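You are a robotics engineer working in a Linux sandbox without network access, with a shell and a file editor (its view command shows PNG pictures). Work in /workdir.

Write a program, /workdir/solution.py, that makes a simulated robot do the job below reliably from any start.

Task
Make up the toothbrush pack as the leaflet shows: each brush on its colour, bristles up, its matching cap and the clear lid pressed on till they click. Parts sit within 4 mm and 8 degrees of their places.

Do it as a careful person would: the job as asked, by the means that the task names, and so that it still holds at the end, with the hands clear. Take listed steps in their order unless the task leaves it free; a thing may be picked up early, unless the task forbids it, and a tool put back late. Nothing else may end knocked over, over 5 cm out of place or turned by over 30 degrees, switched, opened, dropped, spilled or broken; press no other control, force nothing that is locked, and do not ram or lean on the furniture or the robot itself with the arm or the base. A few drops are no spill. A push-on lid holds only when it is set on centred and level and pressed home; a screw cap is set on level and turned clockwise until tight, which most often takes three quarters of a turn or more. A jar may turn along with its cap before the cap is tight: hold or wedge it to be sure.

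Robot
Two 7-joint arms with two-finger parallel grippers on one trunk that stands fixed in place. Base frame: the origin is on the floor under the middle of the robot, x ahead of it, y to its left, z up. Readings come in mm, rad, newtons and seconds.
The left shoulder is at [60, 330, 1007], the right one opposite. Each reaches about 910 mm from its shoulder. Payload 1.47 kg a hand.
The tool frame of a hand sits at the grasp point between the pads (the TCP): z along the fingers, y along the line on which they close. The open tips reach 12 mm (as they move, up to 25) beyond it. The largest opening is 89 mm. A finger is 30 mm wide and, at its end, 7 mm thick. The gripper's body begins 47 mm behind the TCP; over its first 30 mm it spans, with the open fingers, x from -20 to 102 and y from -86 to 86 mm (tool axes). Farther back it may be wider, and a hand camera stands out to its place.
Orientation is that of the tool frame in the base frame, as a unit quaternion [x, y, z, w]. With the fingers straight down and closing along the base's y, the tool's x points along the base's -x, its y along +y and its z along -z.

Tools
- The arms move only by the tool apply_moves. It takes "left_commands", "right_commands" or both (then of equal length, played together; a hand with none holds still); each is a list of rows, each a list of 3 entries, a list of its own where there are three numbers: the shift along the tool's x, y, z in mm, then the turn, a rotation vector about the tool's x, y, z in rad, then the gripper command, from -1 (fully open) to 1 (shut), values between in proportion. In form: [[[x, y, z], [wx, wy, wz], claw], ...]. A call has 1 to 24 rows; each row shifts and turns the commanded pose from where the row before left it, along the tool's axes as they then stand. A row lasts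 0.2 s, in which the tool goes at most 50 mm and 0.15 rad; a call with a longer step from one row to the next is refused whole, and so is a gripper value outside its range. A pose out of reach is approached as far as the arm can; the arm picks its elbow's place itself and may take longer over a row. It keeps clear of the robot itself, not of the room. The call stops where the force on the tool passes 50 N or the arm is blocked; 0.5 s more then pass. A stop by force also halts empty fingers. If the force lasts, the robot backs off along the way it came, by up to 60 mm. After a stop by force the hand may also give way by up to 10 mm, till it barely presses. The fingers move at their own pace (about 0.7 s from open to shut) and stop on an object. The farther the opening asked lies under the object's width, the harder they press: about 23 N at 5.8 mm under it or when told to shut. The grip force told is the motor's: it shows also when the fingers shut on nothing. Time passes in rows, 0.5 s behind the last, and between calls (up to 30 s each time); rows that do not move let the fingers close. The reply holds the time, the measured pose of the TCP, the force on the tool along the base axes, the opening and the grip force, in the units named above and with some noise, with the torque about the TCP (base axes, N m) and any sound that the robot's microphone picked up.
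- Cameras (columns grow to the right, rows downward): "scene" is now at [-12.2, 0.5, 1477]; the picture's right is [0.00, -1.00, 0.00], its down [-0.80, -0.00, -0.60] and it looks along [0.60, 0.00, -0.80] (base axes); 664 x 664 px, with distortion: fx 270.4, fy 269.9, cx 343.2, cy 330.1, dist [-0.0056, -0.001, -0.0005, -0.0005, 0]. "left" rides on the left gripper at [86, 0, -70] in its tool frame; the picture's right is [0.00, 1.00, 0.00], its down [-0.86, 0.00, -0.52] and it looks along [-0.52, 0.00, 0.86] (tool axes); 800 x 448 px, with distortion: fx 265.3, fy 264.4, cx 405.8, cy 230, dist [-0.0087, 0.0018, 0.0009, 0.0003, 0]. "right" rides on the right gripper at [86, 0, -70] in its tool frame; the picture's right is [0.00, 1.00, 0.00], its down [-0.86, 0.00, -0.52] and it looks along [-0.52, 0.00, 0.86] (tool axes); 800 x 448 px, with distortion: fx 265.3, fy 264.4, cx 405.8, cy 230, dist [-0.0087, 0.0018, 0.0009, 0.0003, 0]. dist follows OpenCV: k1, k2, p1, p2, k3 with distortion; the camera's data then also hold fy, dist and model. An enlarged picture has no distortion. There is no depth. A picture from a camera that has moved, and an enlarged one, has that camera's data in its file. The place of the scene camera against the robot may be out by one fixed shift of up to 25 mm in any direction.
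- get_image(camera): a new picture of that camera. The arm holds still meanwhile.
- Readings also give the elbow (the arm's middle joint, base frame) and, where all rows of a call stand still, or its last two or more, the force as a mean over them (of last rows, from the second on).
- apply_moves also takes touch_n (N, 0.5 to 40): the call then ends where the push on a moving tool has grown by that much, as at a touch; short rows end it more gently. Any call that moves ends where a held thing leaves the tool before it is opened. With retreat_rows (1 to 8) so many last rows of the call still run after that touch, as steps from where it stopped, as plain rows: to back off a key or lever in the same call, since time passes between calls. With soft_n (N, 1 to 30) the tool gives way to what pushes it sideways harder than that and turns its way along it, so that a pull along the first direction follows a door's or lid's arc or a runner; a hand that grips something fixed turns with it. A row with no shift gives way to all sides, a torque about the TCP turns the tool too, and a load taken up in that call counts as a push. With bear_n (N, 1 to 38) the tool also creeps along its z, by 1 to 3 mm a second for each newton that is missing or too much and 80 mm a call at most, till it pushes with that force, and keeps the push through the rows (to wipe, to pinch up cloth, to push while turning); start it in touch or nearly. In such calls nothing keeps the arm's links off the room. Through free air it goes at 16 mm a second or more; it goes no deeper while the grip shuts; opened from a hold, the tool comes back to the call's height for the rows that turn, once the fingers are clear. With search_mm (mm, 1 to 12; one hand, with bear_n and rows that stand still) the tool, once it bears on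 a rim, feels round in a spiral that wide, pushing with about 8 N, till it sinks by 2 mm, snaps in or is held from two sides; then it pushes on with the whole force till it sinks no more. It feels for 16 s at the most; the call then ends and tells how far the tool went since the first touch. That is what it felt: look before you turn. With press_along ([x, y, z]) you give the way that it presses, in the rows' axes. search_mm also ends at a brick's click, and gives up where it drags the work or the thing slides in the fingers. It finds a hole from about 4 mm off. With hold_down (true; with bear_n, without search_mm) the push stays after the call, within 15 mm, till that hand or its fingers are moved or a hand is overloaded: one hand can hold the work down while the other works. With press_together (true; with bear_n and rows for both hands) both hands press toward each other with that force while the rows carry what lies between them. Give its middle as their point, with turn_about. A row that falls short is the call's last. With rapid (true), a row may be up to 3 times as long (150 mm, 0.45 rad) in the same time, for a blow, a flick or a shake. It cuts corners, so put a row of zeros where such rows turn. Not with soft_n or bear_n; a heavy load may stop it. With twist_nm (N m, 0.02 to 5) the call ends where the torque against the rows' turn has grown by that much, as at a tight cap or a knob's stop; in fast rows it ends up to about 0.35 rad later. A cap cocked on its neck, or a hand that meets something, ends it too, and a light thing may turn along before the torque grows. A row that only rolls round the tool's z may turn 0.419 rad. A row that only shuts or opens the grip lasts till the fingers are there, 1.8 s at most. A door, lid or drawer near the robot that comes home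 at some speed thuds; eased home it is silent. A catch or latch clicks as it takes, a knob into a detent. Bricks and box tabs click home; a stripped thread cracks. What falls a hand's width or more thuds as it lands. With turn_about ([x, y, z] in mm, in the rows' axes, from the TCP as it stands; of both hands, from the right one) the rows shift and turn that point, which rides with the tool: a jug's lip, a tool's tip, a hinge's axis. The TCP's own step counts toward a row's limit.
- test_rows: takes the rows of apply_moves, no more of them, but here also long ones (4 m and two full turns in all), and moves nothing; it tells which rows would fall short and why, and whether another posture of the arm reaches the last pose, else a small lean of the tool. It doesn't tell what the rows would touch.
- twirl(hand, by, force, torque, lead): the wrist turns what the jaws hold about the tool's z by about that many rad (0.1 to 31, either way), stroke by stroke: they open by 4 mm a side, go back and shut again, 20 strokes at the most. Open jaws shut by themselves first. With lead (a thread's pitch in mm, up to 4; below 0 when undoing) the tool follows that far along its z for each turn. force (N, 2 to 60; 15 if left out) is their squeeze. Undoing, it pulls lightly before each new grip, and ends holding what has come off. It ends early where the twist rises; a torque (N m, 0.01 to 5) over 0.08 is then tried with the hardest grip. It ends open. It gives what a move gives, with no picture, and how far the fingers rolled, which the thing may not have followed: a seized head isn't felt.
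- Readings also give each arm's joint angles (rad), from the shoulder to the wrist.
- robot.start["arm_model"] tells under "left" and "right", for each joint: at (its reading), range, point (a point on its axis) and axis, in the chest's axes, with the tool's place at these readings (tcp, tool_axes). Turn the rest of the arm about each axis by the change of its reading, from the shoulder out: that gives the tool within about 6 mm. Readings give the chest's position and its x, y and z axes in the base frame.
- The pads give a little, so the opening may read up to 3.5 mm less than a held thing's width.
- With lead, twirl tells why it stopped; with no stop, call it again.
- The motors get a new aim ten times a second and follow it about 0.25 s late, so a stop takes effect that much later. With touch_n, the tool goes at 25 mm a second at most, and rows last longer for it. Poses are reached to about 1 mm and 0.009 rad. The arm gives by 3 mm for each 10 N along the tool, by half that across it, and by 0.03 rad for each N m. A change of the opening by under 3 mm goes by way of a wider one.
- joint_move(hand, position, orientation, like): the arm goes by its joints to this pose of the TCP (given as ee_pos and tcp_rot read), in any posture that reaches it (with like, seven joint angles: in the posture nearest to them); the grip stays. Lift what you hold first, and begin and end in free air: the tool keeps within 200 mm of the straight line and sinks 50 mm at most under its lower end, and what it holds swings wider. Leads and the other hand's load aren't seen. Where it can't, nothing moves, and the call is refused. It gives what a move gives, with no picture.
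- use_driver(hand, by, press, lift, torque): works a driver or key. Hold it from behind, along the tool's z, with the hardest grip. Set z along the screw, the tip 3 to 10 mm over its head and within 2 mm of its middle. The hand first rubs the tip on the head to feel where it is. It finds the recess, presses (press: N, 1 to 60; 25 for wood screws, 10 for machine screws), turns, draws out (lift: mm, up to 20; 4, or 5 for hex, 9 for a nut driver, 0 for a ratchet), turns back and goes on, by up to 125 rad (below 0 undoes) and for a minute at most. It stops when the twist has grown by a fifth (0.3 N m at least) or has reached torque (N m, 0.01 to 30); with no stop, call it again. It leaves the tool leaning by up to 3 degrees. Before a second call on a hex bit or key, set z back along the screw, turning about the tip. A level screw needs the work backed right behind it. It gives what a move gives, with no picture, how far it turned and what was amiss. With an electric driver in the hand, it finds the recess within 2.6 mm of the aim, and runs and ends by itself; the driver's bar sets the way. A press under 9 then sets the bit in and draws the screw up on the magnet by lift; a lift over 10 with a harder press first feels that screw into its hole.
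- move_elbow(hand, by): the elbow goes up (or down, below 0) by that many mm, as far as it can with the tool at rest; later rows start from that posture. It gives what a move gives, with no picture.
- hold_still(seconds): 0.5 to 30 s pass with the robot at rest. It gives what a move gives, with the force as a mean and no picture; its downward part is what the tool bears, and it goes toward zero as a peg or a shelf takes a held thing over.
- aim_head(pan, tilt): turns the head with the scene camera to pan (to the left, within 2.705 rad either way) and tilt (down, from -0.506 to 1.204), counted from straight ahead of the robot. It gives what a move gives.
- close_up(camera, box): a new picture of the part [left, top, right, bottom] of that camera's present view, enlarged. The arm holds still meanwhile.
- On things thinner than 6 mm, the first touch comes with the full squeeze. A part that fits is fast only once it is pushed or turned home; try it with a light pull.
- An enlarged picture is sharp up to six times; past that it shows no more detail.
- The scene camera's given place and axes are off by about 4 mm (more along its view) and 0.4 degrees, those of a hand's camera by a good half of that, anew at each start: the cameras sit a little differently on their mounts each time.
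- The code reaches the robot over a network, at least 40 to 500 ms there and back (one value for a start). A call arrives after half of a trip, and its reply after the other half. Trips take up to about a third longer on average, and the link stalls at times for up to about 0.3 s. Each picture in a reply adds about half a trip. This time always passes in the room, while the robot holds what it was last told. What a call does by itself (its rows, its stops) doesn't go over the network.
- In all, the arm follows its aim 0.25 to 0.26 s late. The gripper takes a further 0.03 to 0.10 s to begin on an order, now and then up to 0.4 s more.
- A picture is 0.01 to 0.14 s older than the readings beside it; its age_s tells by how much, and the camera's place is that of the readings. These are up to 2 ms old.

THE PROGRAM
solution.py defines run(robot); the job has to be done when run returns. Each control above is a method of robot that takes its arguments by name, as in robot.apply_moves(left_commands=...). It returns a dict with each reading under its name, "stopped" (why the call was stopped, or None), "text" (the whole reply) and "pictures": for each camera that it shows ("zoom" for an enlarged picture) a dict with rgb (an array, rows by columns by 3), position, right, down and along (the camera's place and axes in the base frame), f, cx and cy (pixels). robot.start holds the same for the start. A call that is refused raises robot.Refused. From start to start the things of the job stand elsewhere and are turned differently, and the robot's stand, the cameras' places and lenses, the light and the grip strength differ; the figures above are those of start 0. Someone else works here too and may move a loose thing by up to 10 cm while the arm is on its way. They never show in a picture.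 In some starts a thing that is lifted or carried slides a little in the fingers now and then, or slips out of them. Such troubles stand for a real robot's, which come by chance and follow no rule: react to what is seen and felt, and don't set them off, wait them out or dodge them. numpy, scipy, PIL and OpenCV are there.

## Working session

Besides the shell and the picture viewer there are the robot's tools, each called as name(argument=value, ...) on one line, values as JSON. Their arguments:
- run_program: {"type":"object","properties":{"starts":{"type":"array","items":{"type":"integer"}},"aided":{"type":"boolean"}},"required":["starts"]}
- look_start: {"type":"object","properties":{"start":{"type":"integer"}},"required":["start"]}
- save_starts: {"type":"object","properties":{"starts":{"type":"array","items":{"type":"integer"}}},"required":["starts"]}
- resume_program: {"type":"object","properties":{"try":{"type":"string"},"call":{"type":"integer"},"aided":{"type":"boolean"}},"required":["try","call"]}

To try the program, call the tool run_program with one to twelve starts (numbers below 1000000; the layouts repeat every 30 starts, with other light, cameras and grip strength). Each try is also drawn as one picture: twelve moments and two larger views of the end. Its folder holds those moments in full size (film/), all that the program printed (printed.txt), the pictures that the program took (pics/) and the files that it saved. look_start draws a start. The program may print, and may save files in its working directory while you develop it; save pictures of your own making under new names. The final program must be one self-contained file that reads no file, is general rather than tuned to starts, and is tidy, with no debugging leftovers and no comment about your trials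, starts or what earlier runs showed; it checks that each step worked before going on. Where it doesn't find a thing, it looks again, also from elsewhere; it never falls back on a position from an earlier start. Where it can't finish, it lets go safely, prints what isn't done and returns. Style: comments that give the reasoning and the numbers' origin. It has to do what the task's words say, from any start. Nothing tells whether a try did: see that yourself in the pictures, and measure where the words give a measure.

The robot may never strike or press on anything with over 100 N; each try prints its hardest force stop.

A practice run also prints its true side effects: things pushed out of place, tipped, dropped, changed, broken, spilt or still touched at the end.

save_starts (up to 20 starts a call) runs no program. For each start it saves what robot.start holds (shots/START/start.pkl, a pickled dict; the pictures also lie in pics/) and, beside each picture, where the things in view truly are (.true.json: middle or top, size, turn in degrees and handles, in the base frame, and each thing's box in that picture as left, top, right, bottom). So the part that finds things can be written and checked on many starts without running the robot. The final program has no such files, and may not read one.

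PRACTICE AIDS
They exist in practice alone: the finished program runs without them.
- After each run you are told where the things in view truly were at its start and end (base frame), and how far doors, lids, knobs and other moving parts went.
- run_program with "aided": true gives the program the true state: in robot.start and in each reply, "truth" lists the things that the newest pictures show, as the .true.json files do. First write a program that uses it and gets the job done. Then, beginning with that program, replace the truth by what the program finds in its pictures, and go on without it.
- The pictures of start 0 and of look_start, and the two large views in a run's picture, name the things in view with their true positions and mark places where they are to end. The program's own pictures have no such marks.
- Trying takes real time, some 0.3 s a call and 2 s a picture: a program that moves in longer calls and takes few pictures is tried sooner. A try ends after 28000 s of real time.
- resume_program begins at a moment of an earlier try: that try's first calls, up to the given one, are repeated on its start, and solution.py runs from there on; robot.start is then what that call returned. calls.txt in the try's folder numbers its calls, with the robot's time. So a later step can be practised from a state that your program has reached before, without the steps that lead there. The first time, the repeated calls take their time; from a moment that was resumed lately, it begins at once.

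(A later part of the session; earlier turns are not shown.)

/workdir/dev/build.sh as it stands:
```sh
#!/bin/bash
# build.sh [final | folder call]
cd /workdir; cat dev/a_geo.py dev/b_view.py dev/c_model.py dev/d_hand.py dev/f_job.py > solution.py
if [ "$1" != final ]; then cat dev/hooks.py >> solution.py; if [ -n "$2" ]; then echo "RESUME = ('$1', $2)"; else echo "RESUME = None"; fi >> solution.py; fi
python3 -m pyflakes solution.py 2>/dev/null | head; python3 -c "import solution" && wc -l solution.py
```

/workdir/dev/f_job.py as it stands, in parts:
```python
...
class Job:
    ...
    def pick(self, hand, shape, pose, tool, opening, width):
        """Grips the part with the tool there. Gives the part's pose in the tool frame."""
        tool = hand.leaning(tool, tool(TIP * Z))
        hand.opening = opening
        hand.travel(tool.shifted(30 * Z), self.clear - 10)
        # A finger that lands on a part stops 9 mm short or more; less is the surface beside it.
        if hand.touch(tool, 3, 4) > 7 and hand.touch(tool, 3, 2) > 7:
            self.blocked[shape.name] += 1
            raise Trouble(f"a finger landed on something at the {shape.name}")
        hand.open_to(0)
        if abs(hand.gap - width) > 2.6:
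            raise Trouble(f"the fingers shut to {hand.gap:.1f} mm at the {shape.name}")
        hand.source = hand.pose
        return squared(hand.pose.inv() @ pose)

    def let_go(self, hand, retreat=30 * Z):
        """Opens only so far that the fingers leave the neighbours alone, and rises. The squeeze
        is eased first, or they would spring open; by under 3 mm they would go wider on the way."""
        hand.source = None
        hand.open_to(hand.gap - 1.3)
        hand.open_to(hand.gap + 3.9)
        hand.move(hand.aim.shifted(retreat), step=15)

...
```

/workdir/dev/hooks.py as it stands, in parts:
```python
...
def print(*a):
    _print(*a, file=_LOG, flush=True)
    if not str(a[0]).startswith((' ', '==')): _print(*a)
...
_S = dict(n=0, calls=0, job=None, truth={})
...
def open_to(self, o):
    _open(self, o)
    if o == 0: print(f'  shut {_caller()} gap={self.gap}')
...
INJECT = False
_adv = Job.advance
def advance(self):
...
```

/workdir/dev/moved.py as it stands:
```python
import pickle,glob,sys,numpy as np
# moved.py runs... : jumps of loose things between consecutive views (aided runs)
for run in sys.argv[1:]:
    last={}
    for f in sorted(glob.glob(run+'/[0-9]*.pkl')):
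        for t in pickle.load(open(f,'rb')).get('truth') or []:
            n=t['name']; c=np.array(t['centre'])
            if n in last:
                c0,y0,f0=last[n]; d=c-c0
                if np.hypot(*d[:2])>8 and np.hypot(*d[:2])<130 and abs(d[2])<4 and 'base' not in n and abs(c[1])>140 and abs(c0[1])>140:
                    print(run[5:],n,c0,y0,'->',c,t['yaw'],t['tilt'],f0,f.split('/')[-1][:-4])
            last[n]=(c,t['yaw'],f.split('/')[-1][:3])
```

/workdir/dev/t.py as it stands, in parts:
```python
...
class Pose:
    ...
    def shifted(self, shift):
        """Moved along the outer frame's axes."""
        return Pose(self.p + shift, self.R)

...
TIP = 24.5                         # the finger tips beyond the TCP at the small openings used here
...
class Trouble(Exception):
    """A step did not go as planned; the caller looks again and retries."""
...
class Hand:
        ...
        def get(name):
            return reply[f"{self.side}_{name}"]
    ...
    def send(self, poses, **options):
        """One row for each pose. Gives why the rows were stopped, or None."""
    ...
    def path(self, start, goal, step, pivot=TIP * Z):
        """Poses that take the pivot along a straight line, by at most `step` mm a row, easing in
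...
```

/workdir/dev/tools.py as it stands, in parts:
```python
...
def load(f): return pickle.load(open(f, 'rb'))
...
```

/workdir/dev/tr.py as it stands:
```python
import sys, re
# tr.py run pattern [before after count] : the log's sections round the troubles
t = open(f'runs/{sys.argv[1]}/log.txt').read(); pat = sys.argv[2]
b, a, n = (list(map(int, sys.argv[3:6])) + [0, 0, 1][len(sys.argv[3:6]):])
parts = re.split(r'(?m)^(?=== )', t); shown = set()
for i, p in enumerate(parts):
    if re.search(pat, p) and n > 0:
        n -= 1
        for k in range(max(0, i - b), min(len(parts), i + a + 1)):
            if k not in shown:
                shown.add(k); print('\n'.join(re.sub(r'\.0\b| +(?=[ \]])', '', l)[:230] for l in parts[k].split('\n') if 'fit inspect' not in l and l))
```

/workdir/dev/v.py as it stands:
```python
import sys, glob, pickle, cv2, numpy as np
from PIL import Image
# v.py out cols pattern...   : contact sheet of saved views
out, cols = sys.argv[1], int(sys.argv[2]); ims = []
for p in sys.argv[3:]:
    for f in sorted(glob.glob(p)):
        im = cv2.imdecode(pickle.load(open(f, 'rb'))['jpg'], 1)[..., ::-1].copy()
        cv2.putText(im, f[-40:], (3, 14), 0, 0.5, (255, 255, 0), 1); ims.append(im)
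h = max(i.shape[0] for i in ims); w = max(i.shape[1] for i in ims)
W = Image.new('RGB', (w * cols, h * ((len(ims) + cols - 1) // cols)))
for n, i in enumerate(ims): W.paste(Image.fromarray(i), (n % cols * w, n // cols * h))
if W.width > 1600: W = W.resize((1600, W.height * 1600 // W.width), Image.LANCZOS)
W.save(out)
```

```bash
cd /workdir; python3 - <<'E'
import sys; sys.path.insert(0,'dev'); from ed import *
sub(J, '''        if abs(hand.gap - width) > 2.6:
            raise Trouble(f"the fingers shut to {hand.gap:.1f} mm at the {shape.name}")
''', '''        gap = hand.gap
        if abs(gap - width) > 2.6:
            self.let_go(hand)
            raise Trouble(f"the fingers shut to {gap:.1f} mm at the {shape.name}")
''')
sub(K, '''_adv = Job.advance''', '''import os
DROPS = {}
DROP = DROPS.get(int(os.getcwd().split('start')[1])) if 'start' in os.getcwd() else None
_pick2 = Job.pick
def pick(self, hand, shape, *a):
    _S['held'] = shape.name
    return _pick2(self, hand, shape, *a)
Job.pick = pick
_travel = Hand.travel
def travel(self, goal, height, step=45.0):
    if DROP and self.source and _S.get('held') == DROP[0] and not _S.get('dropped') and np.linalg.norm((goal.p - self.aim.p)[:2]) > 30:
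        _S['dropped'] = True
        raised = lambda t: t.shifted(Z * max(0.0, height - t(TIP * Z)[2]))
        ps = self.path(self.aim, raised(self.aim), step); qs = self.path(ps[-1], raised(goal), step)
        k = max(1, int(len(qs) * DROP[1])); self.send(ps + qs[:k - 1]); src, self.source = self.source, None
        self.opening = self.gap + 8; self.send(qs[k - 1:k + 2] + [qs[min(k + 1, len(qs) - 1)]]); self.open_to(0); self.source = src; print('  DROP at', self.tips)
    return _travel(self, goal, height, step)
Hand.travel = travel
_adv = Job.advance''')
sub(K, "DROPS = {}", "DROPS = {58: ('blue brush', 0.5), 59: ('green brush', 0.85), 60: ('blue cap', 0.3), 61: ('pink cap', 0.6), 62: ('green cap', 1.0), 63: ('lid', 0.4), 64: ('lid', 1.0), 65: ('pink brush', 0.2), 66: ('orange brush', 1.0), 67: ('blue cap', 0.7)}")
E
dev/build.sh
```

```text
1379 solution.py
```

run_program(starts=[58,59,60,61,62,63,64,65,66,67], aided=true)

```text
start 58: the program ran to its end; ended at 755 s after 355 calls; force stops 0; side effects: none; picture: runs/036_start58/film.png
truly, at the start (base frame, mm): toothbrush pack base middle [646.0, -88.0, 750.0], turned -162.0 degrees; blue toothbrush middle [718.0, 200.0, 763.0], turned 169.0 degrees; pink toothbrush middle [620.0, 219.0, 763.0], turned 169.0 degrees; green toothbrush middle [767.0, 191.0, 763.0], turned 169.0 degrees; orange toothbrush middle [669.0, 209.0, 763.0], turned 169.0 degrees; blue brush cap middle [659.0, -349.0, 754.0], turned -165.0 degrees; pink brush cap middle [755.0, -322.0, 754.0], turned -165.0 degrees; green brush cap middle [611.0, -362.0, 754.0], turned -165.0 degrees; orange brush cap middle [707.0, -336.0, 754.0], turned -165.0 degrees; pack lid middle [714.0, -455.0, 769.0],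 turned 15.0 degrees; toothbrush tray middle [693.0, 203.0, 747.0], turned -101.0 degrees
truly, at the end (base frame, mm): toothbrush pack base middle [601.0, -112.0, 750.0], turned -91.0 degrees; blue toothbrush middle [554.0, -113.0, 762.0], turned 179.0 degrees; pink toothbrush middle [585.0, -113.0, 762.0], turned 179.0 degrees; green toothbrush middle [616.0, -112.0, 762.0], turned 179.0 degrees; orange toothbrush middle [647.0, -113.0, 762.0], turned 179.0 degrees; blue brush cap middle [553.0, -191.0, 756.0], turned 179.0 degrees; pink brush cap middle [584.0, -191.0, 756.0], turned 179.0 degrees; green brush cap middle [615.0, -190.0, 756.0], turned 179.0 degrees; orange brush cap middle [646.0, -191.0, 756.0], turned 179.0 degrees; pack lid middle [601.0, -112.0, 769.0], turned 89.0 degrees; cap tray middle [704.0, -419.0, 747.0], turned -75.0 degrees; toothbrush tray middle [693.0, 203.0, 747.0], turned -101.0 degrees
Trouble: the left hand has lost what it held
Trouble: the fingers shut to 0.0 mm at the pink cap
The pack is made up.
calls 355 pictures 67 clock 755.3 real 783

start 59: the program ran to its end; ended at 747 s after 324 calls; force stops 0; side effects: none; picture: runs/036_start59/film.png
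truly, at the start (base frame, mm): toothbrush pack base middle [742.0, -13.0, 750.0], turned 107.0 degrees; blue toothbrush middle [726.0, 258.0, 763.0], turned -176.0 degrees; pink toothbrush middle [626.0, 251.0, 763.0], turned -176.0 degrees; green toothbrush middle [776.0, 262.0, 763.0], turned -176.0 degrees; orange toothbrush middle [676.0, 255.0, 763.0], turned -176.0 degrees; blue brush cap middle [658.0, -217.0, 754.0], turned 180.0 degrees; pink brush cap middle [758.0, -217.0, 754.0], turned 180.0 degrees; green brush cap middle [608.0, -217.0, 754.0], turned 180.0 degrees; orange brush cap middle [708.0, -217.0, 754.0], turned 180.0 degrees; pack lid middle [683.0, -334.0, 769.0], turned 0.0 degrees
truly, at the end (base frame, mm): toothbrush pack base middle [637.0, -25.0, 750.0], turned -91.0 degrees; blue toothbrush middle [590.0, -23.0, 762.0], turned 179.0 degrees; pink toothbrush middle [621.0, -23.0, 762.0], turned 178.0 degrees; green toothbrush middle [652.0, -25.0, 762.0], turned 179.0 degrees; orange toothbrush middle [683.0, -25.0, 762.0], turned 179.0 degrees; blue brush cap middle [588.0, -101.0, 756.0], turned 179.0 degrees; pink brush cap middle [619.0, -101.0, 756.0], turned 178.0 degrees; green brush cap middle [650.0, -102.0, 756.0], turned 179.0 degrees; orange brush cap middle [681.0, -103.0, 756.0], turned 179.0 degrees; pack lid middle [637.0, -25.0, 769.0], turned 89.0 degrees; cap tray middle [683.0, -297.0, 747.0], turned -90.0 degrees; toothbrush tray middle [701.0, 255.0, 747.0], turned -86.0 degrees
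Trouble: the left hand has lost what it held
The pack is made up.
calls 324 pictures 58 clock 746.5 real 739

start 60: the program ran to its end; ended at 817 s after 343 calls; force stops 0; side effects: none; picture: runs/036_start60/film.png
truly, at the start (base frame, mm): toothbrush pack base middle [698.0, 48.0, 750.0], turned -177.0 degrees; blue toothbrush middle [706.0, 277.0, 763.0], turned -177.0 degrees; pink toothbrush middle [606.0, 271.0, 763.0], turned -177.0 degrees; green toothbrush middle [755.0, 280.0, 763.0], turned -177.0 degrees; orange toothbrush middle [656.0, 274.0, 763.0], turned -177.0 degrees; blue brush cap middle [658.0, -217.0, 754.0], turned 180.0 degrees; pink brush cap middle [758.0, -217.0, 754.0], turned 180.0 degrees; green brush cap middle [608.0, -217.0, 754.0], turned 180.0 degrees; orange brush cap middle [708.0, -217.0, 754.0], turned 180.0 degrees; pack lid middle [683.0, -334.0, 769.0], turned 0.0 degrees; toothbrush tray middle [681.0, 274.0, 747.0], turned -87.0 degrees
truly, at the end (base frame, mm): toothbrush pack base middle [647.0, -14.0, 750.0], turned -90.0 degrees; blue toothbrush middle [600.0, -14.0, 762.0], turned -180.0 degrees; pink toothbrush middle [631.0, -13.0, 762.0], turned 180.0 degrees; green toothbrush middle [662.0, -13.0, 762.0], turned -180.0 degrees; orange toothbrush middle [693.0, -13.0, 762.0], turned 180.0 degrees; blue brush cap middle [601.0, -92.0, 756.0], turned -180.0 degrees; pink brush cap middle [631.0, -91.0, 756.0], turned 180.0 degrees; green brush cap middle [663.0, -90.0, 756.0], turned -180.0 degrees; orange brush cap middle [693.0, -91.0, 756.0], turned 180.0 degrees; pack lid middle [647.0, -14.0, 769.0], turned 90.0 degrees; cap tray middle [683.0, -297.0, 747.0],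 turned -90.0 degrees; toothbrush tray middle [681.0, 274.0, 747.0], turned -87.0 degrees
Trouble: the base's rim is not between the fingers
Trouble: the right hand has lost what it held
The pack is made up.
calls 343 pictures 63 clock 816.5 real 770

start 61: the program ran to its end; ended at 722 s after 327 calls; force stops 0; side effects: none; picture: runs/036_start61/film.png
truly, at the start (base frame, mm): toothbrush pack base middle [604.0, -10.0, 750.0], turned 177.0 degrees; blue toothbrush middle [712.0, 347.0, 763.0], turned 180.0 degrees; pink toothbrush middle [612.0, 348.0, 763.0], turned 180.0 degrees; green toothbrush middle [762.0, 347.0, 763.0], turned 180.0 degrees; orange toothbrush middle [662.0, 348.0, 763.0], turned 180.0 degrees; blue brush cap middle [658.0, -167.0, 754.0], turned 180.0 degrees; pink brush cap middle [758.0, -167.0, 754.0], turned 180.0 degrees; green brush cap middle [608.0, -167.0, 754.0], turned 180.0 degrees; orange brush cap middle [708.0, -167.0, 754.0], turned 180.0 degrees; pack lid middle [683.0, -284.0, 769.0], turned 0.0 degrees; cap tray middle [683.0, -247.0, 747.0], turned -90.0 degrees
truly, at the end (base frame, mm): toothbrush pack base middle [648.0, 45.0, 750.0], turned -91.0 degrees; blue toothbrush middle [602.0, 44.0, 762.0], turned 179.0 degrees; pink toothbrush middle [632.0, 46.0, 761.0], turned 179.0 degrees; green toothbrush middle [663.0, 46.0, 761.0], turned 179.0 degrees; orange toothbrush middle [694.0, 45.0, 761.0], turned 179.0 degrees; blue brush cap middle [601.0, -34.0, 756.0], turned 179.0 degrees; pink brush cap middle [653.0, -79.0, 748.0], turned -154.0 degrees; green brush cap middle [608.0, -167.0, 754.0], turned 180.0 degrees; orange brush cap middle [708.0, -167.0, 754.0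], turned 180.0 degrees; pack lid middle [683.0, -284.0, 769.0], turned 0.0 degrees; toothbrush tray middle [687.0, 346.0, 747.0], turned -90.0 degrees; cap tray middle [683.0, -247.0, 747.0], turned -90.0 degrees
Trouble: the right hand has lost what it held
Trouble: the fingers shut to 0.0 mm at the pink cap
Trouble: the fingers shut to 0.0 mm at the pink cap
Trouble: the fingers shut to 0.2 mm at the pink cap
Trouble: the fingers shut to 0.0 mm at the pink cap
Trouble: the fingers shut to 0.0 mm at the pink cap
Trouble: the fingers shut to 0.0 mm at the pink cap
Not done: the pink cap, the green cap, the orange cap, the lid
calls 327 pictures 58 clock 721.6 real 711

start 62: the program ran to its end; ended at 852 s after 369 calls; force stops 0; side effects: none; picture: runs/036_start62/film.png
truly, at the start (base frame, mm): toothbrush pack base middle [646.0, -26.0, 750.0], turned -87.0 degrees; blue toothbrush middle [750.0, 290.0, 763.0], turned 178.0 degrees; pink toothbrush middle [650.0, 294.0, 763.0], turned 178.0 degrees; green toothbrush middle [800.0, 287.0, 763.0], turned 178.0 degrees; orange toothbrush middle [700.0, 292.0, 763.0], turned 178.0 degrees; blue brush cap middle [708.0, -217.0, 754.0], turned 180.0 degrees; pink brush cap middle [808.0, -217.0, 754.0], turned 180.0 degrees; green brush cap middle [658.0, -217.0, 754.0], turned 180.0 degrees; orange brush cap middle [758.0, -217.0, 754.0], turned 180.0 degrees; pack lid middle [733.0, -334.0, 769.0], turned 0.0 degrees
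truly, at the end (base frame, mm): toothbrush pack base middle [652.0, -5.0, 750.0], turned -90.0 degrees; blue toothbrush middle [605.0, -4.0, 762.0], turned 179.0 degrees; pink toothbrush middle [636.0, -6.0, 762.0], turned 180.0 degrees; green toothbrush middle [668.0, -3.0, 761.0], turned 180.0 degrees; orange toothbrush middle [699.0, -5.0, 761.0], turned 179.0 degrees; blue brush cap middle [604.0, -82.0, 756.0], turned 179.0 degrees; pink brush cap middle [636.0, -84.0, 756.0], turned 179.0 degrees; green brush cap middle [690.0, -143.0, 748.0], turned 87.0 degrees; orange brush cap middle [758.0, -217.0, 754.0], turned 180.0 degrees; pack lid middle [733.0, -334.0, 769.0], turned 0.0 degrees; toothbrush tray middle [725.0, 289.0, 747.0], turned -93.0 degrees; cap tray middle [733.0, -297.0, 747.0], turned -90.0 degrees
Trouble: the right hand has lost what it held
Trouble: the fingers shut to 19.8 mm at the green cap
Trouble: the fingers shut to 20.0 mm at the green cap
Trouble: the fingers shut to 19.8 mm at the green cap
Trouble: the fingers shut to 20.1 mm at the green cap
Trouble: the fingers shut to 0.2 mm at the green cap
Trouble: the fingers shut to 20.0 mm at the green cap
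Not done: the green cap, the orange cap, the lid
calls 369 pictures 66 clock 851.6 real 827

start 63: the program ran to its end; ended at 733 s after 323 calls; force stops 0; side effects: none; picture: runs/036_start63/film.png
truly, at the start (base frame, mm): toothbrush pack base middle [664.0, 38.0, 750.0], turned 78.0 degrees; blue toothbrush middle [715.0, 349.0, 763.0], turned -172.0 degrees; pink toothbrush middle [616.0, 336.0, 763.0], turned -172.0 degrees; green toothbrush middle [765.0, 356.0, 763.0], turned -172.0 degrees; orange toothbrush middle [665.0, 342.0, 763.0], turned -172.0 degrees; blue brush cap middle [658.0, -167.0, 754.0], turned 180.0 degrees; pink brush cap middle [758.0, -167.0, 754.0], turned 180.0 degrees; green brush cap middle [608.0, -167.0, 754.0], turned 180.0 degrees; orange brush cap middle [708.0, -167.0, 754.0], turned 180.0 degrees; pack lid middle [683.0, -284.0, 769.0], turned 0.0 degrees; cap tray middle [683.0, -247.0, 747.0], turned -90.0 degrees
truly, at the end (base frame, mm): toothbrush pack base middle [649.0, 53.0, 750.0], turned -90.0 degrees; blue toothbrush middle [603.0, 54.0, 762.0], turned -180.0 degrees; pink toothbrush middle [634.0, 53.0, 762.0], turned -180.0 degrees; green toothbrush middle [665.0, 54.0, 762.0], turned -180.0 degrees; orange toothbrush middle [696.0, 53.0, 762.0], turned 178.0 degrees; blue brush cap middle [603.0, -24.0, 756.0], turned -180.0 degrees; pink brush cap middle [634.0, -25.0, 756.0], turned -180.0 degrees; green brush cap middle [665.0, -24.0, 756.0], turned -180.0 degrees; orange brush cap middle [693.0, -25.0, 756.0], turned 178.0 degrees; pack lid middle [649.0, 53.0, 771.0], turned 90.0 degrees; toothbrush tray middle [690.0, 344.0, 747.0], turned -82.0 degrees; cap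 tray middle [683.0, -247.0, 747.0], turned -90.0 degrees
Trouble: the right hand has lost what it held
The pack is made up.
calls 323 pictures 57 clock 732.7 real 736

start 64: the program ran to its end; ended at 789 s after 330 calls; force stops 0; side effects: none; picture: runs/036_start64/film.png
truly, at the start (base frame, mm): toothbrush pack base middle [664.0, -76.0, 750.0], turned 77.0 degrees; blue toothbrush middle [748.0, 229.0, 763.0], turned 175.0 degrees; pink toothbrush middle [648.0, 237.0, 763.0], turned 175.0 degrees; green toothbrush middle [798.0, 225.0, 763.0], turned 175.0 degrees; orange toothbrush middle [698.0, 233.0, 763.0], turned 175.0 degrees; blue brush cap middle [708.0, -267.0, 754.0], turned 180.0 degrees; pink brush cap middle [808.0, -267.0, 754.0], turned 180.0 degrees; green brush cap middle [658.0, -267.0, 754.0], turned 180.0 degrees; orange brush cap middle [758.0, -267.0, 754.0], turned 180.0 degrees; pack lid middle [733.0, -384.0, 769.0], turned 0.0 degrees; blue tray middle [813.0, 733.0, 755.0], turned -90.0 degrees
truly, at the end (base frame, mm): toothbrush pack base middle [622.0, -63.0, 750.0], turned -91.0 degrees; blue toothbrush middle [576.0, -63.0, 762.0], turned 179.0 degrees; pink toothbrush middle [607.0, -63.0, 762.0], turned 179.0 degrees; green toothbrush middle [638.0, -62.0, 762.0], turned 179.0 degrees; orange toothbrush middle [669.0, -62.0, 762.0], turned 179.0 degrees; blue brush cap middle [574.0, -140.0, 756.0], turned 179.0 degrees; pink brush cap middle [605.0, -140.0, 756.0], turned 180.0 degrees; green brush cap middle [636.0, -140.0, 756.0], turned 179.0 degrees; orange brush cap middle [667.0, -140.0, 756.0], turned 179.0 degrees; pack lid middle [622.0, -63.0, 769.0], turned 89.0 degrees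; cap tray middle [733.0, -347.0, 747.0], turned -90.0 degrees; toothbrush tray middle [723.0, 229.0, 747.0], turned -95.0 degrees
Trouble: the right hand has lost what it held
The pack is made up.
calls 330 pictures 59 clock 788.8 real 758

start 65: the program ran to its end; ended at 1712 s after 1009 calls; force stops 0; side effects: none; picture: runs/036_start65/film.png
truly, at the start (base frame, mm): toothbrush pack base middle [698.0, -107.0, 750.0], turned 171.0 degrees; blue toothbrush middle [749.0, 168.0, 763.0], turned 174.0 degrees; pink toothbrush middle [650.0, 178.0, 763.0], turned 174.0 degrees; green toothbrush middle [799.0, 163.0, 763.0], turned 174.0 degrees; orange toothbrush middle [700.0, 173.0, 763.0], turned 174.0 degrees; blue brush cap middle [709.0, -340.0, 754.0], turned 170.0 degrees; pink brush cap middle [807.0, -358.0, 754.0], turned 170.0 degrees; green brush cap middle [659.0, -331.0, 754.0], turned 170.0 degrees; orange brush cap middle [758.0, -349.0, 754.0], turned 170.0 degrees; pack lid middle [713.0, -460.0, 769.0], turned -10.0 degrees; toothbrush tray middle [724.0, 169.0, 747.0], turned -96.0 degrees
truly, at the end (base frame, mm): toothbrush pack base middle [577.0, -124.0, 750.0], turned -91.0 degrees; blue toothbrush middle [531.0, -121.0, 761.0], turned 178.0 degrees; pink toothbrush middle [562.0, -125.0, 754.0], turned -2.0 degrees; green toothbrush middle [799.0, 163.0, 763.0], turned 174.0 degrees; orange toothbrush middle [700.0, 173.0, 763.0], turned 174.0 degrees; blue brush cap middle [709.0, -340.0, 754.0], turned 170.0 degrees; pink brush cap middle [807.0, -358.0, 754.0], turned 170.0 degrees; green brush cap middle [659.0, -331.0, 754.0], turned 170.0 degrees; orange brush cap middle [758.0, -349.0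, 754.0], turned 170.0 degrees; pack lid middle [713.0, -460.0, 769.0], turned -10.0 degrees; toothbrush tray middle [724.0, 169.0, 747.0], turned -96.0 degrees; cap tray middle [719.0, -423.0, 747.0], turned -100.0 degrees
Trouble: the base's rim is not between the fingers
Trouble: the left hand has lost what it held
Not done: the pink brush, the green brush, the orange brush, the blue cap, the pink cap, the green cap, the orange cap, the lid
calls 1009 pictures 237 clock 1712.0 real 1568

start 66: the program ran to its end; ended at 801 s after 312 calls; force stops 0; side effects: none; picture: runs/036_start66/film.png
truly, at the start (base frame, mm): toothbrush pack base middle [666.0, -71.0, 750.0], turned -145.0 degrees; blue toothbrush middle [725.0, 227.0, 763.0], turned 173.0 degrees; pink toothbrush middle [626.0, 239.0, 763.0], turned 173.0 degrees; green toothbrush middle [775.0, 222.0, 763.0], turned 173.0 degrees; orange toothbrush middle [675.0, 233.0, 763.0], turned 173.0 degrees; blue brush cap middle [658.0, -267.0, 754.0], turned 180.0 degrees; pink brush cap middle [758.0, -267.0, 754.0], turned 180.0 degrees; green brush cap middle [608.0, -267.0, 754.0], turned 180.0 degrees; orange brush cap middle [708.0, -267.0, 754.0], turned 180.0 degrees; pack lid middle [683.0, -384.0, 769.0], turned 0.0 degrees
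truly, at the end (base frame, mm): toothbrush pack base middle [628.0, -59.0, 750.0], turned -91.0 degrees; blue toothbrush middle [582.0, -59.0, 762.0], turned 179.0 degrees; pink toothbrush middle [613.0, -60.0, 762.0], turned 179.0 degrees; green toothbrush middle [643.0, -58.0, 762.0], turned 179.0 degrees; orange toothbrush middle [674.0, -59.0, 762.0], turned 179.0 degrees; blue brush cap middle [581.0, -136.0, 756.0], turned 179.0 degrees; pink brush cap middle [612.0, -137.0, 756.0], turned 179.0 degrees; green brush cap middle [642.0, -136.0, 756.0], turned 179.0 degrees; orange brush cap middle [673.0, -137.0, 756.0], turned 179.0 degrees; pack lid middle [628.0, -59.0, 769.0], turned 89.0 degrees; cap tray middle [683.0, -347.0, 747.0], turned -90.0 degrees; toothbrush tray middle [700.0, 229.0, 747.0], turned -97.0 degrees
Trouble: the base's floor was not felt beside its rim
Trouble: the left hand has lost what it held
The pack is made up.
calls 312 pictures 62 clock 800.6 real 781

start 67: the program ran to its end; ended at 940 s after 416 calls; force stops 0; side effects: none; picture: runs/036_start67/film.png
truly, at the start (base frame, mm): toothbrush pack base middle [625.0, -77.0, 750.0], turned -99.0 degrees; blue toothbrush middle [685.0, 203.0, 763.0], turned 166.0 degrees; pink toothbrush middle [588.0, 227.0, 763.0], turned 166.0 degrees; green toothbrush middle [734.0, 191.0, 763.0], turned 166.0 degrees; orange toothbrush middle [637.0, 215.0, 763.0], turned 166.0 degrees; blue brush cap middle [658.0, -267.0, 754.0], turned 180.0 degrees; pink brush cap middle [758.0, -267.0, 754.0], turned 180.0 degrees; green brush cap middle [608.0, -267.0, 754.0], turned 180.0 degrees; orange brush cap middle [708.0, -267.0, 754.0], turned 180.0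 degrees; pack lid middle [683.0, -384.0, 769.0], turned 0.0 degrees; toothbrush tray middle [660.0, 208.0, 747.0], turned -104.0 degrees
truly, at the end (base frame, mm): toothbrush pack base middle [618.0, -70.0, 750.0], turned -90.0 degrees; blue toothbrush middle [572.0, -69.0, 762.0], turned 180.0 degrees; pink toothbrush middle [602.0, -70.0, 762.0], turned 180.0 degrees; green toothbrush middle [633.0, -70.0, 762.0], turned 180.0 degrees; orange toothbrush middle [664.0, -72.0, 762.0], turned 180.0 degrees; blue brush cap middle [571.0, -147.0, 756.0], turned 0.0 degrees; pink brush cap middle [602.0, -148.0, 756.0], turned 180.0 degrees; green brush cap middle [633.0, -148.0, 756.0], turned 180.0 degrees; orange brush cap middle [664.0, -149.0, 756.0], turned 179.0 degrees; pack lid middle [669.0, -290.0, 777.0], turned 31.0 degrees; cap tray middle [683.0, -347.0, 747.0], turned -90.0 degrees; toothbrush tray middle [660.0, 208.0, 747.0], turned -104.0 degrees
Trouble: the right hand has lost what it held
Trouble: the fingers shut to 0.0 mm at the green cap
Trouble: a finger landed on something at the green cap
Trouble: a finger landed on something at the green cap
Trouble: a finger landed on something at the green cap
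Trouble: a finger landed on something at the green cap
Trouble: the right hand has lost what it held
Not done: the lid
calls 416 pictures 84 clock 939.4 real 895
```

```bash
cd /workdir; python3 dev/tr.py 036_start67 'Trouble: (the fingers|a finger)' 0 0 3 | cut -c1-200; python3 dev/tr.py 036_start67 'set_down|== fit_lid' 1 0 5 | cut -c1-200; python3 dev/moved.py runs/036_start67; tail -8 runs/036_start67/calls.txt; ls runs/036_start67 | grep pkl | tail -12
```

```text
== fit_cap ['green'] c220 t=482.3
 spot green cap ['v36'] [([608, -268], 90, 0.98), ([628, -121], 73, 0.9)]
 fit measure_cap green cap v47 s=0.85 d=[-1.6 -0.2 2.3 -0. -0. 0.6] at [ 607.8 -266.7 756.] -89.7 [([608, -267, 754], 180, 90)]
 fit measure_cap green cap v48 s=0.94 d=[ 0.6 -0. -2. 0. -0. 0.3] at [ 607.8 -267.3 754.] -89.4 [([608, -267, 754], 180, 90)]
 grip [6. 0. 0.5] (np.float64(16.5), True)
 touch pick c233 short=-1 err=[ 1.2 0.1 1.1 -0.3 0.2 0.] gap=22.7 F=[-0.1, 0, -0.5]
 shut pick gap=0
Trouble: the fingers shut to 0 mm at the green cap
 fit measure_base base v49 s=0.85 d=[ 0.3 1.2 -0.3 0. 0. -0.1] at [614.5 -69.9 743.4] -90.1 [([614, -69, 750], -90, 0)]
== fit_cap ['green'] c246 t=541.7
 spot green cap ['v36'] [([608, -268], 90, 0.98), ([628, -121], 73, 0.9)]
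 fit measure_cap green cap v50 s=0.00 d=[0. 0. 0. 0. 0. 0.] at [ 608. -268.2 753.7] -90.3 [([683, -283, 754], -176, 90)]
 fit measure_cap green cap v51 s=0.28 d=[-0.6 1.7 10.1 -0. -0. 2.8] at [ 630.1 -120.9 763.8] -104.3 [([683, -283, 754], -176, 90)]
 fit measure_cap green cap v52 s=0.10 d=[-6. 3. -1.2 -0. 0. 14.5] at [630.3 -28.1 752.5] -100.8 [([683, -283, 754], -176, 90)]
 spot green cap ['v53'] [([682, -284], 94, 0.98), ([633, -125], -55, 0.88)]
 fit measure_cap green cap v54 s=0.94 d=[-1.4 0.2 2.1 -0. -0. 0.7] at [ 682.5 -282.6 755.8] -85.4 [([683, -283, 754], -176, 90)]
 fit measure_cap green cap v55 s=0.95 d=[ 0.6 0. -1.9 0. -0. -0.2] at [ 682.5 -283.2 753.9] -85.6 [([683, -283, 754], -176, 90)]
 grip [22. 0. 0.5] (np.float64(16.5), False)
 touch pick c262 short=25.8 err=[ 2.3 0.4 -25.7 0.1 0.1 0.2] gap=22.2 F=[-0.3, 0.1, 0.5]
 touch pick c263 short=25.8 err=[ 2.3 -0.2 -25.7 0. 0.2 0.2] gap=22.7 F=[0.3, -0.3, 0.4]
Trouble: a finger landed on something at the green cap
 fit measure_base base v56 s=0.86 d=[ 0.2 0.2 -0.4 0. -0. -0.] at [614.7 -70.1 743.3] -90.1 [([614, -69, 750], -90, 0)]
== fit_cap ['green'] c269 t=585.5
 spot green cap ['v57'] [([682, -285], 93, 0.98), ([633, -125], -57, 0.88)]
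 fit measure_cap green cap v58 s=0.86 d=[-2.2 0.3 2.5 -0. -0. 1.1] at [ 682.4 -282.4 756.2] -85.5 [([683, -283, 754], -176, 90)]
 fit measure_cap green cap v59 s=0.95 d=[ 0.8 0. -2.1 0. -0. -0.4] at [ 682.5 -283.2 754.1] -85.9 [([683, -283, 754], -176, 90)]
 grip [ 0. -0. 0.5] (np.float64(36.5), False)
 touch pick c279 short=14.9 err=[ -0.5 -1.8 -15. -0.1 0.2 0.2] gap=42.4 F=[0.5, 0, 0.9]
 touch pick c280 short=14.6 err=[ 0.4 -1.3 -14.6 -0.1 0.3 0.2] gap=42.4 F=[-0.1, -0.3, 0.7]
Trouble: a finger landed on something at the green cap
 fit measure_base base v60 s=0.86 d=[-0.1 -0.5 -0.3 0. -0. -0.] at [614.2 -70. 743.4] -90.1 [([614, -69, 750], -90, 0)]
== fit_cap ['green'] c315 t=701.2
 spot green cap ['v69'] [([682, -284], 93, 0.98), ([633, -125], -55, 0.91)]
 fit measure_cap green cap v70 s=0.87 d=[-1.7 0.8 2.3 -0. -0. 1.4] at [ 682.8 -282.5 756.] -85.5 [([683, -283, 754], -176, 90)]
 fit measure_cap green cap v71 s=0.93 d=[ 0.8 0. -2.4 0. -0. -0.4] at [ 682.9 -283.3 753.6] -85.9 [([683, -283, 754], -176, 90)]
 grip [-22. 0. 0.5] (np.float64(16.5), False)
 touch pick c325 short=3.1 err=[ 2. -0.8 -2.9 -0.1 0. 0.] gap=22.2 F=[-0.1, 0.7, 0.7]
 shut pick gap=16.8
== set_down [] c326 t=728.3
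 touch set_down c328 short=9 err=[ 0.8 0.8 -9. 0.2 -0.2 0.2] gap=16.4 F=[0.7, 0.4, 0.8]
 fit measure_base base v72 s=0.80 d=[-0.5 -0.4 -0. 0. 0. -0.1] at [614.1 -69.4 743.7] -90.2 [([614, -69, 750], -90, 0)]
== fit_cap ['orange'] c364 t=815
 spot orange cap ['v69'] [([706, -267], 84, 0.96), ([663, -125], 123, 0.87)]
 fit measure_cap orange cap v78 s=0.78 d=[-1.2 3.1 3.3 -0. -0. 6.8] at [ 708.9 -266.3 757.] -89.4 [([709, -267, 754], -180, 90)]
 fit measure_cap orange cap v79 s=0.86 d=[ 0.8 -0. -2.1 0. -0. 0.] at [ 708.9 -267.1 754.8] -89.4 [([709, -267, 754], -180, 90)]
 grip [6. 0. 0.5] (np.float64(16.5), True)
 touch pick c377 short=1.1 err=[ 0.2 1.8 -1.2 0.4 -0.1 -0.2] gap=22.3 F=[-0.5, 0.2, 0.2]
 shut pick gap=16.4
 fit check_grip orange cap v80 s=0.94 d=[-0. -0. -0.7 0. -0. -0.] at [ 663.4 -193.1 768.6] -90.3 [([663, -193, 769], 180, 90)]
 fit fit_cap base v81 s=0.62 d=[ 0.5 0.8 0.3 -0. -0. -0.2] at [617.5 -71.1 743.7] -90.4 [([618, -71, 750], -90, 0)]
 fit fit_cap orange brush v81 s=0.50 d=[ 0.6 0.5 -0. 0. 0. -0.] at [664.5 -71. 757.] -90.4 [0, 0.88] [([665, -71, 761], 180, 90)]
 touch fit_cap c383 short=6.7 err=[ 1.5 0.4 -6.6 0.2 -0. 0.3] gap=16.4 F=[-0.4, -0.4, 0.6]
 move fit_cap c384 err=[-0.6 -0.4 0.3 -0.2 -0. -0.2] 
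 move fit_cap c385 err=[ 0.4 -0.3 -0.1 -0.2 -0. -0.2] 
 touch fit_cap c386 short=-0.1 err=[ 0.2 -1.2 -0.3 -0.1 0.3 0.1] gap=16.4 F=[0.4, -0.4, -1.5]
 ! c387 apply_moves ['heard: snap']
 touch fit_cap c387 short=3.9 err=[-3.9 0.1 -0. -0.1 -0. 0.1] gap=16.4 F=[0.6, 0.7, -1.1]
 ! c395 apply_moves None ['left hand out of reach, approached as far as the arm can: row 14 (row 14: the arm is stretched; short by 3 mm and 0.105 rad)']
 fit measure_base base v82 s=0.77 d=[-0.1 0.5 -0.4 0. -0. 0.] at [618. -71. 743.3] -90.4 [([618, -70, 750], -90, 0)]
== fit_lid [] c398 t=889
 spot lid ['v69'] [([685, -384], 0, 0.91), ([652, -26], 90, 0.7)]
 spot lid ['v83'] [([686, -385], -1, 0.85)]
 fit measure_lid lid v83 s=1.00 d=[-0. 0.2 -2.2 0. 0. 1.] at [ 686. -385.2 791.5] 0 [([686, -385, 769], 0, 0)]
 touch pick c405 short=0.7 err=[-0.1 -1. -0.8 0.2 0. 0.2] gap=44.5 F=[-0.2, -0.5, -0.7]
 shut pick gap=21.8
 fit measure_base base v84 s=0.74 d=[-0.2 0.2 -0.4 0. -0. 0.] at [618.2 -70.8 743.3] -90.4 [([618, -70, 750], -90, 0)]
 ! c414 apply_moves stopped in row 13 (right hand): the held thing left the tool; the commanded pose is now the measured one []
Trouble: the right hand has lost what it held
Not done: the lid
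calls 416 pictures 84 clock 939.4 real 895
036_start67 green brush cap [ 608. -267.  754.] 180.0 -> [ 683. -283.  754.] -176.0 90 048 049_l_measure_base
409 923.9 s apply_moves
410 924.0 s close_up
411 929.9 s apply_moves
412 931.1 s apply_moves
413 932.0 s joint_move
414 935.2 s apply_moves
415 938.4 s apply_moves
416 939.4 s joint_move
073_r_measure_cap.pkl
074_r_measure_cap.pkl
075_r_fit_cap.pkl
076_r_fit_cap.pkl
077_l_measure_base.pkl
078_r_measure_cap.pkl
079_r_measure_cap.pkl
080_r_fit_cap.pkl
081_r_fit_cap.pkl
082_l_measure_base.pkl
083_r_measure_lid.pkl
084_l_measure_base.pkl
```

View /workdir/runs/036_start67/film.png

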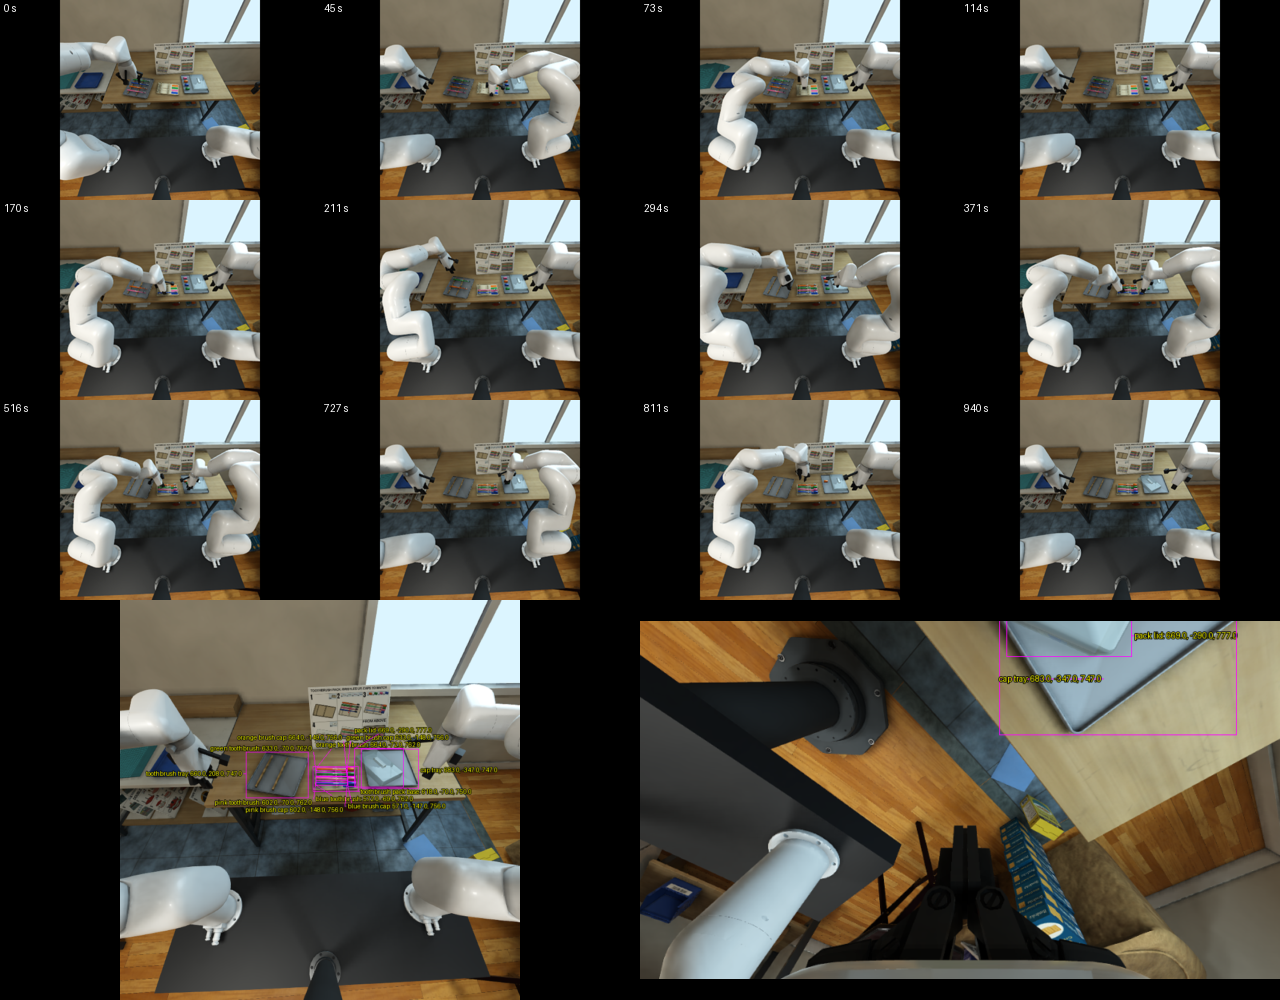

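```bash
cd /workdir; python3 - <<'E'
import pickle
d=pickle.load(open('runs/036_start67/084_l_measure_base.pkl','rb'))
print([(t['name'],t['centre'],t['yaw'],t['tilt']) for t in d['truth'] if 'lid' in t['name']])
E
sed -n 398,416p runs/036_start67/calls.txt | tr '\n' ';'; python3 dev/tr.py 036_start65 'DROP' 0 4 1 | cut -c1-200;  python3 dev/v.py /tmp/a.png 2 runs/036_start67/055* runs/036_start61/04[45]* runs/036_start62/04[89]* runs/036_start65/03[0-2]*
```

```text
[('pack lid', [684.0, -383.0, 814.0], 0.0, 0)]
398 889.1 s close_up;399 895.3 s apply_moves;400 896.5 s apply_moves;401 898.0 s joint_move;402 909.1 s apply_moves;403 909.2 s close_up;404 912.3 s apply_moves;405 915.0 s apply_moves;406 916.2 s apply_moves;407 918.3 s apply_moves;408 922.6 s apply_moves;409 923.9 s apply_moves;410 924.0 s close_up;411 929.9 s apply_moves;412 931.1 s apply_moves;413 932.0 s joint_move;414 935.2 s apply_moves;415 938.4 s apply_moves;416 939.4 s joint_move;== lay_brush ['pink'] c90 t=212.7
 spot pink brush ['v7'] [([650, 180], -96, 0.86), ([653, 208], 85, 0.42)]
 fit measure_brush pink brush v25 s=0.98 d=[ 1.7 -0.4 0.2 -0. 0.2 -0.1] at [649.4 178.2 759.1] -96.1 [0.94, 0.88] [([650, 178, 763], 174, 90)]
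 fit measure_brush pink brush v26 s=0.87 d=[-0.1 0. 0.7 0. -0. 0.] at [649.4 178.4 759.8] -96.1 [0.92, 0.86] [([650, 178, 763], 174, 90)]
 touch pick c96 short=-0.3 err=[-0.8 -0. 0.1 0.1 -0.2 -0.1] gap=18.5 F=[-0.3, 0.1, 1.2]
 shut pick gap=11.9
 shut lay_brush gap=0.1
 DROP at [632.3 126.9 782.]
Trouble: the left hand has lost what it held
 fit measure_base base v27 s=0.99 d=[-0. -0. 0.3 -0. 0.1 0.] at [ 584.8 -126.6 744.2] -90.7 [([585, -127, 750], -91, 0)]
== lay_brush ['pink'] c105 t=245.9
 spot pink brush ['v7'] [([650, 180], -96, 0.86), ([653, 208], 85, 0.42)]
 fit measure_brush pink brush v28 s=0.00 d=[0. 0. 0. 0. 0. 0.] at [650. 179.9 758.9] -96 [-0.04, 0.19] [([625, 158, 755], -5, 92)]
 spot pink brush ['v29'] [([625, 160], -95, 0.98), ([628, 184], -95, 0.38)]
 fit measure_brush pink brush v30 s=0.98 d=[ 1.9 0.3 0.2 -0. 2.4 -0.9] at [624.7 157.7 759.1] -95.5 [0.23, 0.35] [([625, 158, 755], -5, 92)]
 fit measure_brush pink brush v31 s=0.87 d=[-0.4 -0. 0.8 0. -0.1 0.] at [624.7 158.1 759.9] -95.5 [0.19, 0.09] [([625, 158, 755], -5, 92)]
 touch pick c115 short=-0.1 err=[-0.2 0.1 0.1 0.2 0.1 0.3] gap=17.6 F=[0.5, 0.6, 0.2]
 shut pick gap=12.2
 fit check_grip pink brush v32 s=0.54 d=[-0.3 0.1 -0.9 -0. 2.1 0.1] at [ 569.5 -124.9 773.7] -90.7 [0.15, 0.21] [([569, -125, 770], -1, 90)]
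 fit lay_brush base v32 s=0.92 d=[ 0.3 0.4 -0.3 0. 0. -0.] at [ 585.2 -126.8 744.] -90.7 [([585, -127, 750], -91, 0)]
 move lay_brush c120 err=[ 0.3 -0.3 0.4 0.3 0.2 0.] 
 touch lay_brush c121 short=5.4 err=[ 1.9 0.2 -5.1 -0.1 0.2 -0.] gap=12.2 F=[-0.6, -0.1, -0.4]
 fit measure_base base v33 s=0.97 d=[-0.3 -2.7 0.2 0. 0.1 0.5] at [ 582.5 -126.5 744.1] -90.3 [([583, -127, 750], -90, 0)]
== lay_brush ['pink'] c126 t=283.4
 fit measure_brush pink brush v34 s=0.71 d=[-0. 0.4 -1.9 -0. 1.5 -0.] at [ 567.5 -123.8 755.5] -90.4 [0.19, 0.4] [([568, -126, 754], 0, 90)]
 fit measure_brush pink brush v35 s=0.54 d=[-0. -0. 2.2 -0. -1. -0.] at [ 567.5 -123.8 757.7] -90.5 [0.29, 0.01] [([568, -126, 754], 0, 90)]
 touch pick c132 short=0.7 err=[-0.5 0.1 -0.8 0.3 -0.1 0.2] gap=17.6 F=[0.2, 0.8, -0.3]
 shut pick gap=12.1
 fit check_grip pink brush v36 s=0.52 d=[2.5 0.1 0.2 0. 2.1 0.] at [ 567.2 -127.7 773.7] -90.1 [0.16, 0] [([567, -128, 770], 0, 90)]
 fit lay_brush base v36 s=0.92 d=[ 0.1 0.1 -0.2 0. 0. -0.2] at [ 582.5 -126.6 743.9] -90.4 [([583, -127, 750], -90, 0)]
 move lay_brush c137 err=[ 0.5 -0.1 -0.1 -0.2 0.1 -0.1] 
 touch lay_brush c138 short=7.7 err=[ 1.9 0. -7.5 0.2 -0.3 -0.1] gap=12.1 F=[-0.2, 0.1, -0.2]
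 fit measure_base base v37 s=0.98 d=[-0.6 -1.1 0.3 -0. 0.1 0.1] at [ 581.5 -126. 744.2] -90.3 [([582, -126, 750], -90, 0)]
== lay_brush ['pink'] c143 t=309.3
 fit measure_brush pink brush v38 s=0.73 d=[ 0.7 0.1 -1. -0. 1.3 -0.] at [ 566.6 -123.3 756.5] -90.5 [0.21, 0.4] [([567, -125, 754], 0, 90)]
 fit measure_brush pink brush v39 s=0.55 d=[ 0.2 0. 0.6 -0. -0.1 0.] at [ 566.6 -123.5 757.1] -90.4 [0.3, 0.07] [([567, -125, 754], 0, 90)]
 touch pick c149 short=0.5 err=[ 0.7 0. -0.3 -0.2 0.1 -0.1] gap=17.8 F=[0.3, -0.5, -0.3]
 shut pick gap=11.9
 fit check_grip pink brush v40 s=0.53 d=[ 2.1 -0.1 0.6 -0. 2. -0.2] at [ 564.8 -126.1 774.6] -90.7 [0.15, 0] [([565, -126, 771], -1, 90)]
 fit lay_brush base v40 s=0.93 d=[ 0.3 -1.1 -0.2 0. 0. -0.7] at [ 580.4 -126.3 744.] -91 [([581, -126, 750], -91, 0)]
 move lay_brush c154 err=[ 1.1 0.2 0.2 -0.1 -0.1 0.] 
 touch lay_brush c155 short=7.5 err=[ 1.8 -0.3 -7.3 -0.3 0.2 0.] gap=11.9 F=[0, 0.4, -0.3]
 fit measure_base base v41 s=0.98 d=[-0.6 -0.4 0.2 -0. 0.1 -0.] at [ 580. -125.7 744.1] -91.1 [([581, -126, 750], -91, 0)]
== lay_brush ['pink'] c160 t=336.6
 fit measure_brush pink brush v42 s=0.72 d=[ 0.3 0.2 -2.7 -0. 1.9 -0.1] at [ 565.3 -122.5 754.7] -91.1 [0.2, 0.4] [([566, -123, 754], -1, 90)]
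 fit measure_brush pink brush v43 s=0.57 d=[ 0.4 0. 1.8 -0. -0.5 0.] at [ 565.4 -122.9 756.5] -91.1 [0.3, 0.07] [([566, -123, 754], -1, 90)]
 touch pick c166 short=0.1 err=[ 0.3 -0.9 -0. 0.1 0.1 0.3] gap=17.7 F=[-0.1, -0.2, 0.1]
 shut pick gap=11.8
 fit check_grip pink brush v44 s=0.51 d=[ 0.9 -0.1 0.4 -0. 2. 0.] at [ 564.2 -127. 773.4] -90.9 [0.15, 0.24] [([564, -127, 770], -1, 90)]
 fit lay_brush base v44 s=0.93 d=[ 0.2 0.9 -0.2 0. 0. -0.1] at [ 580.9 -125.9 743.9] -91.2 [([581, -126, 750], -91, 0)]
 move lay_brush c171 err=[-0.9 -0.2 0.5 0.2 0.4 0.3] 
 touch lay_brush c172 short=3.9 err=[-0. -0.5 -4. 0.2 -0.1 0.4] gap=11.8 F=[0.3, -0.2, 0.8]
 fit measure_base base v45 s=0.98 d=[-0. 0.1 0.2 -0. 0.1 -0.1] at [ 581. -125.9 744.1] -91.3 [([581, -126, 750], -91, 0)]
```

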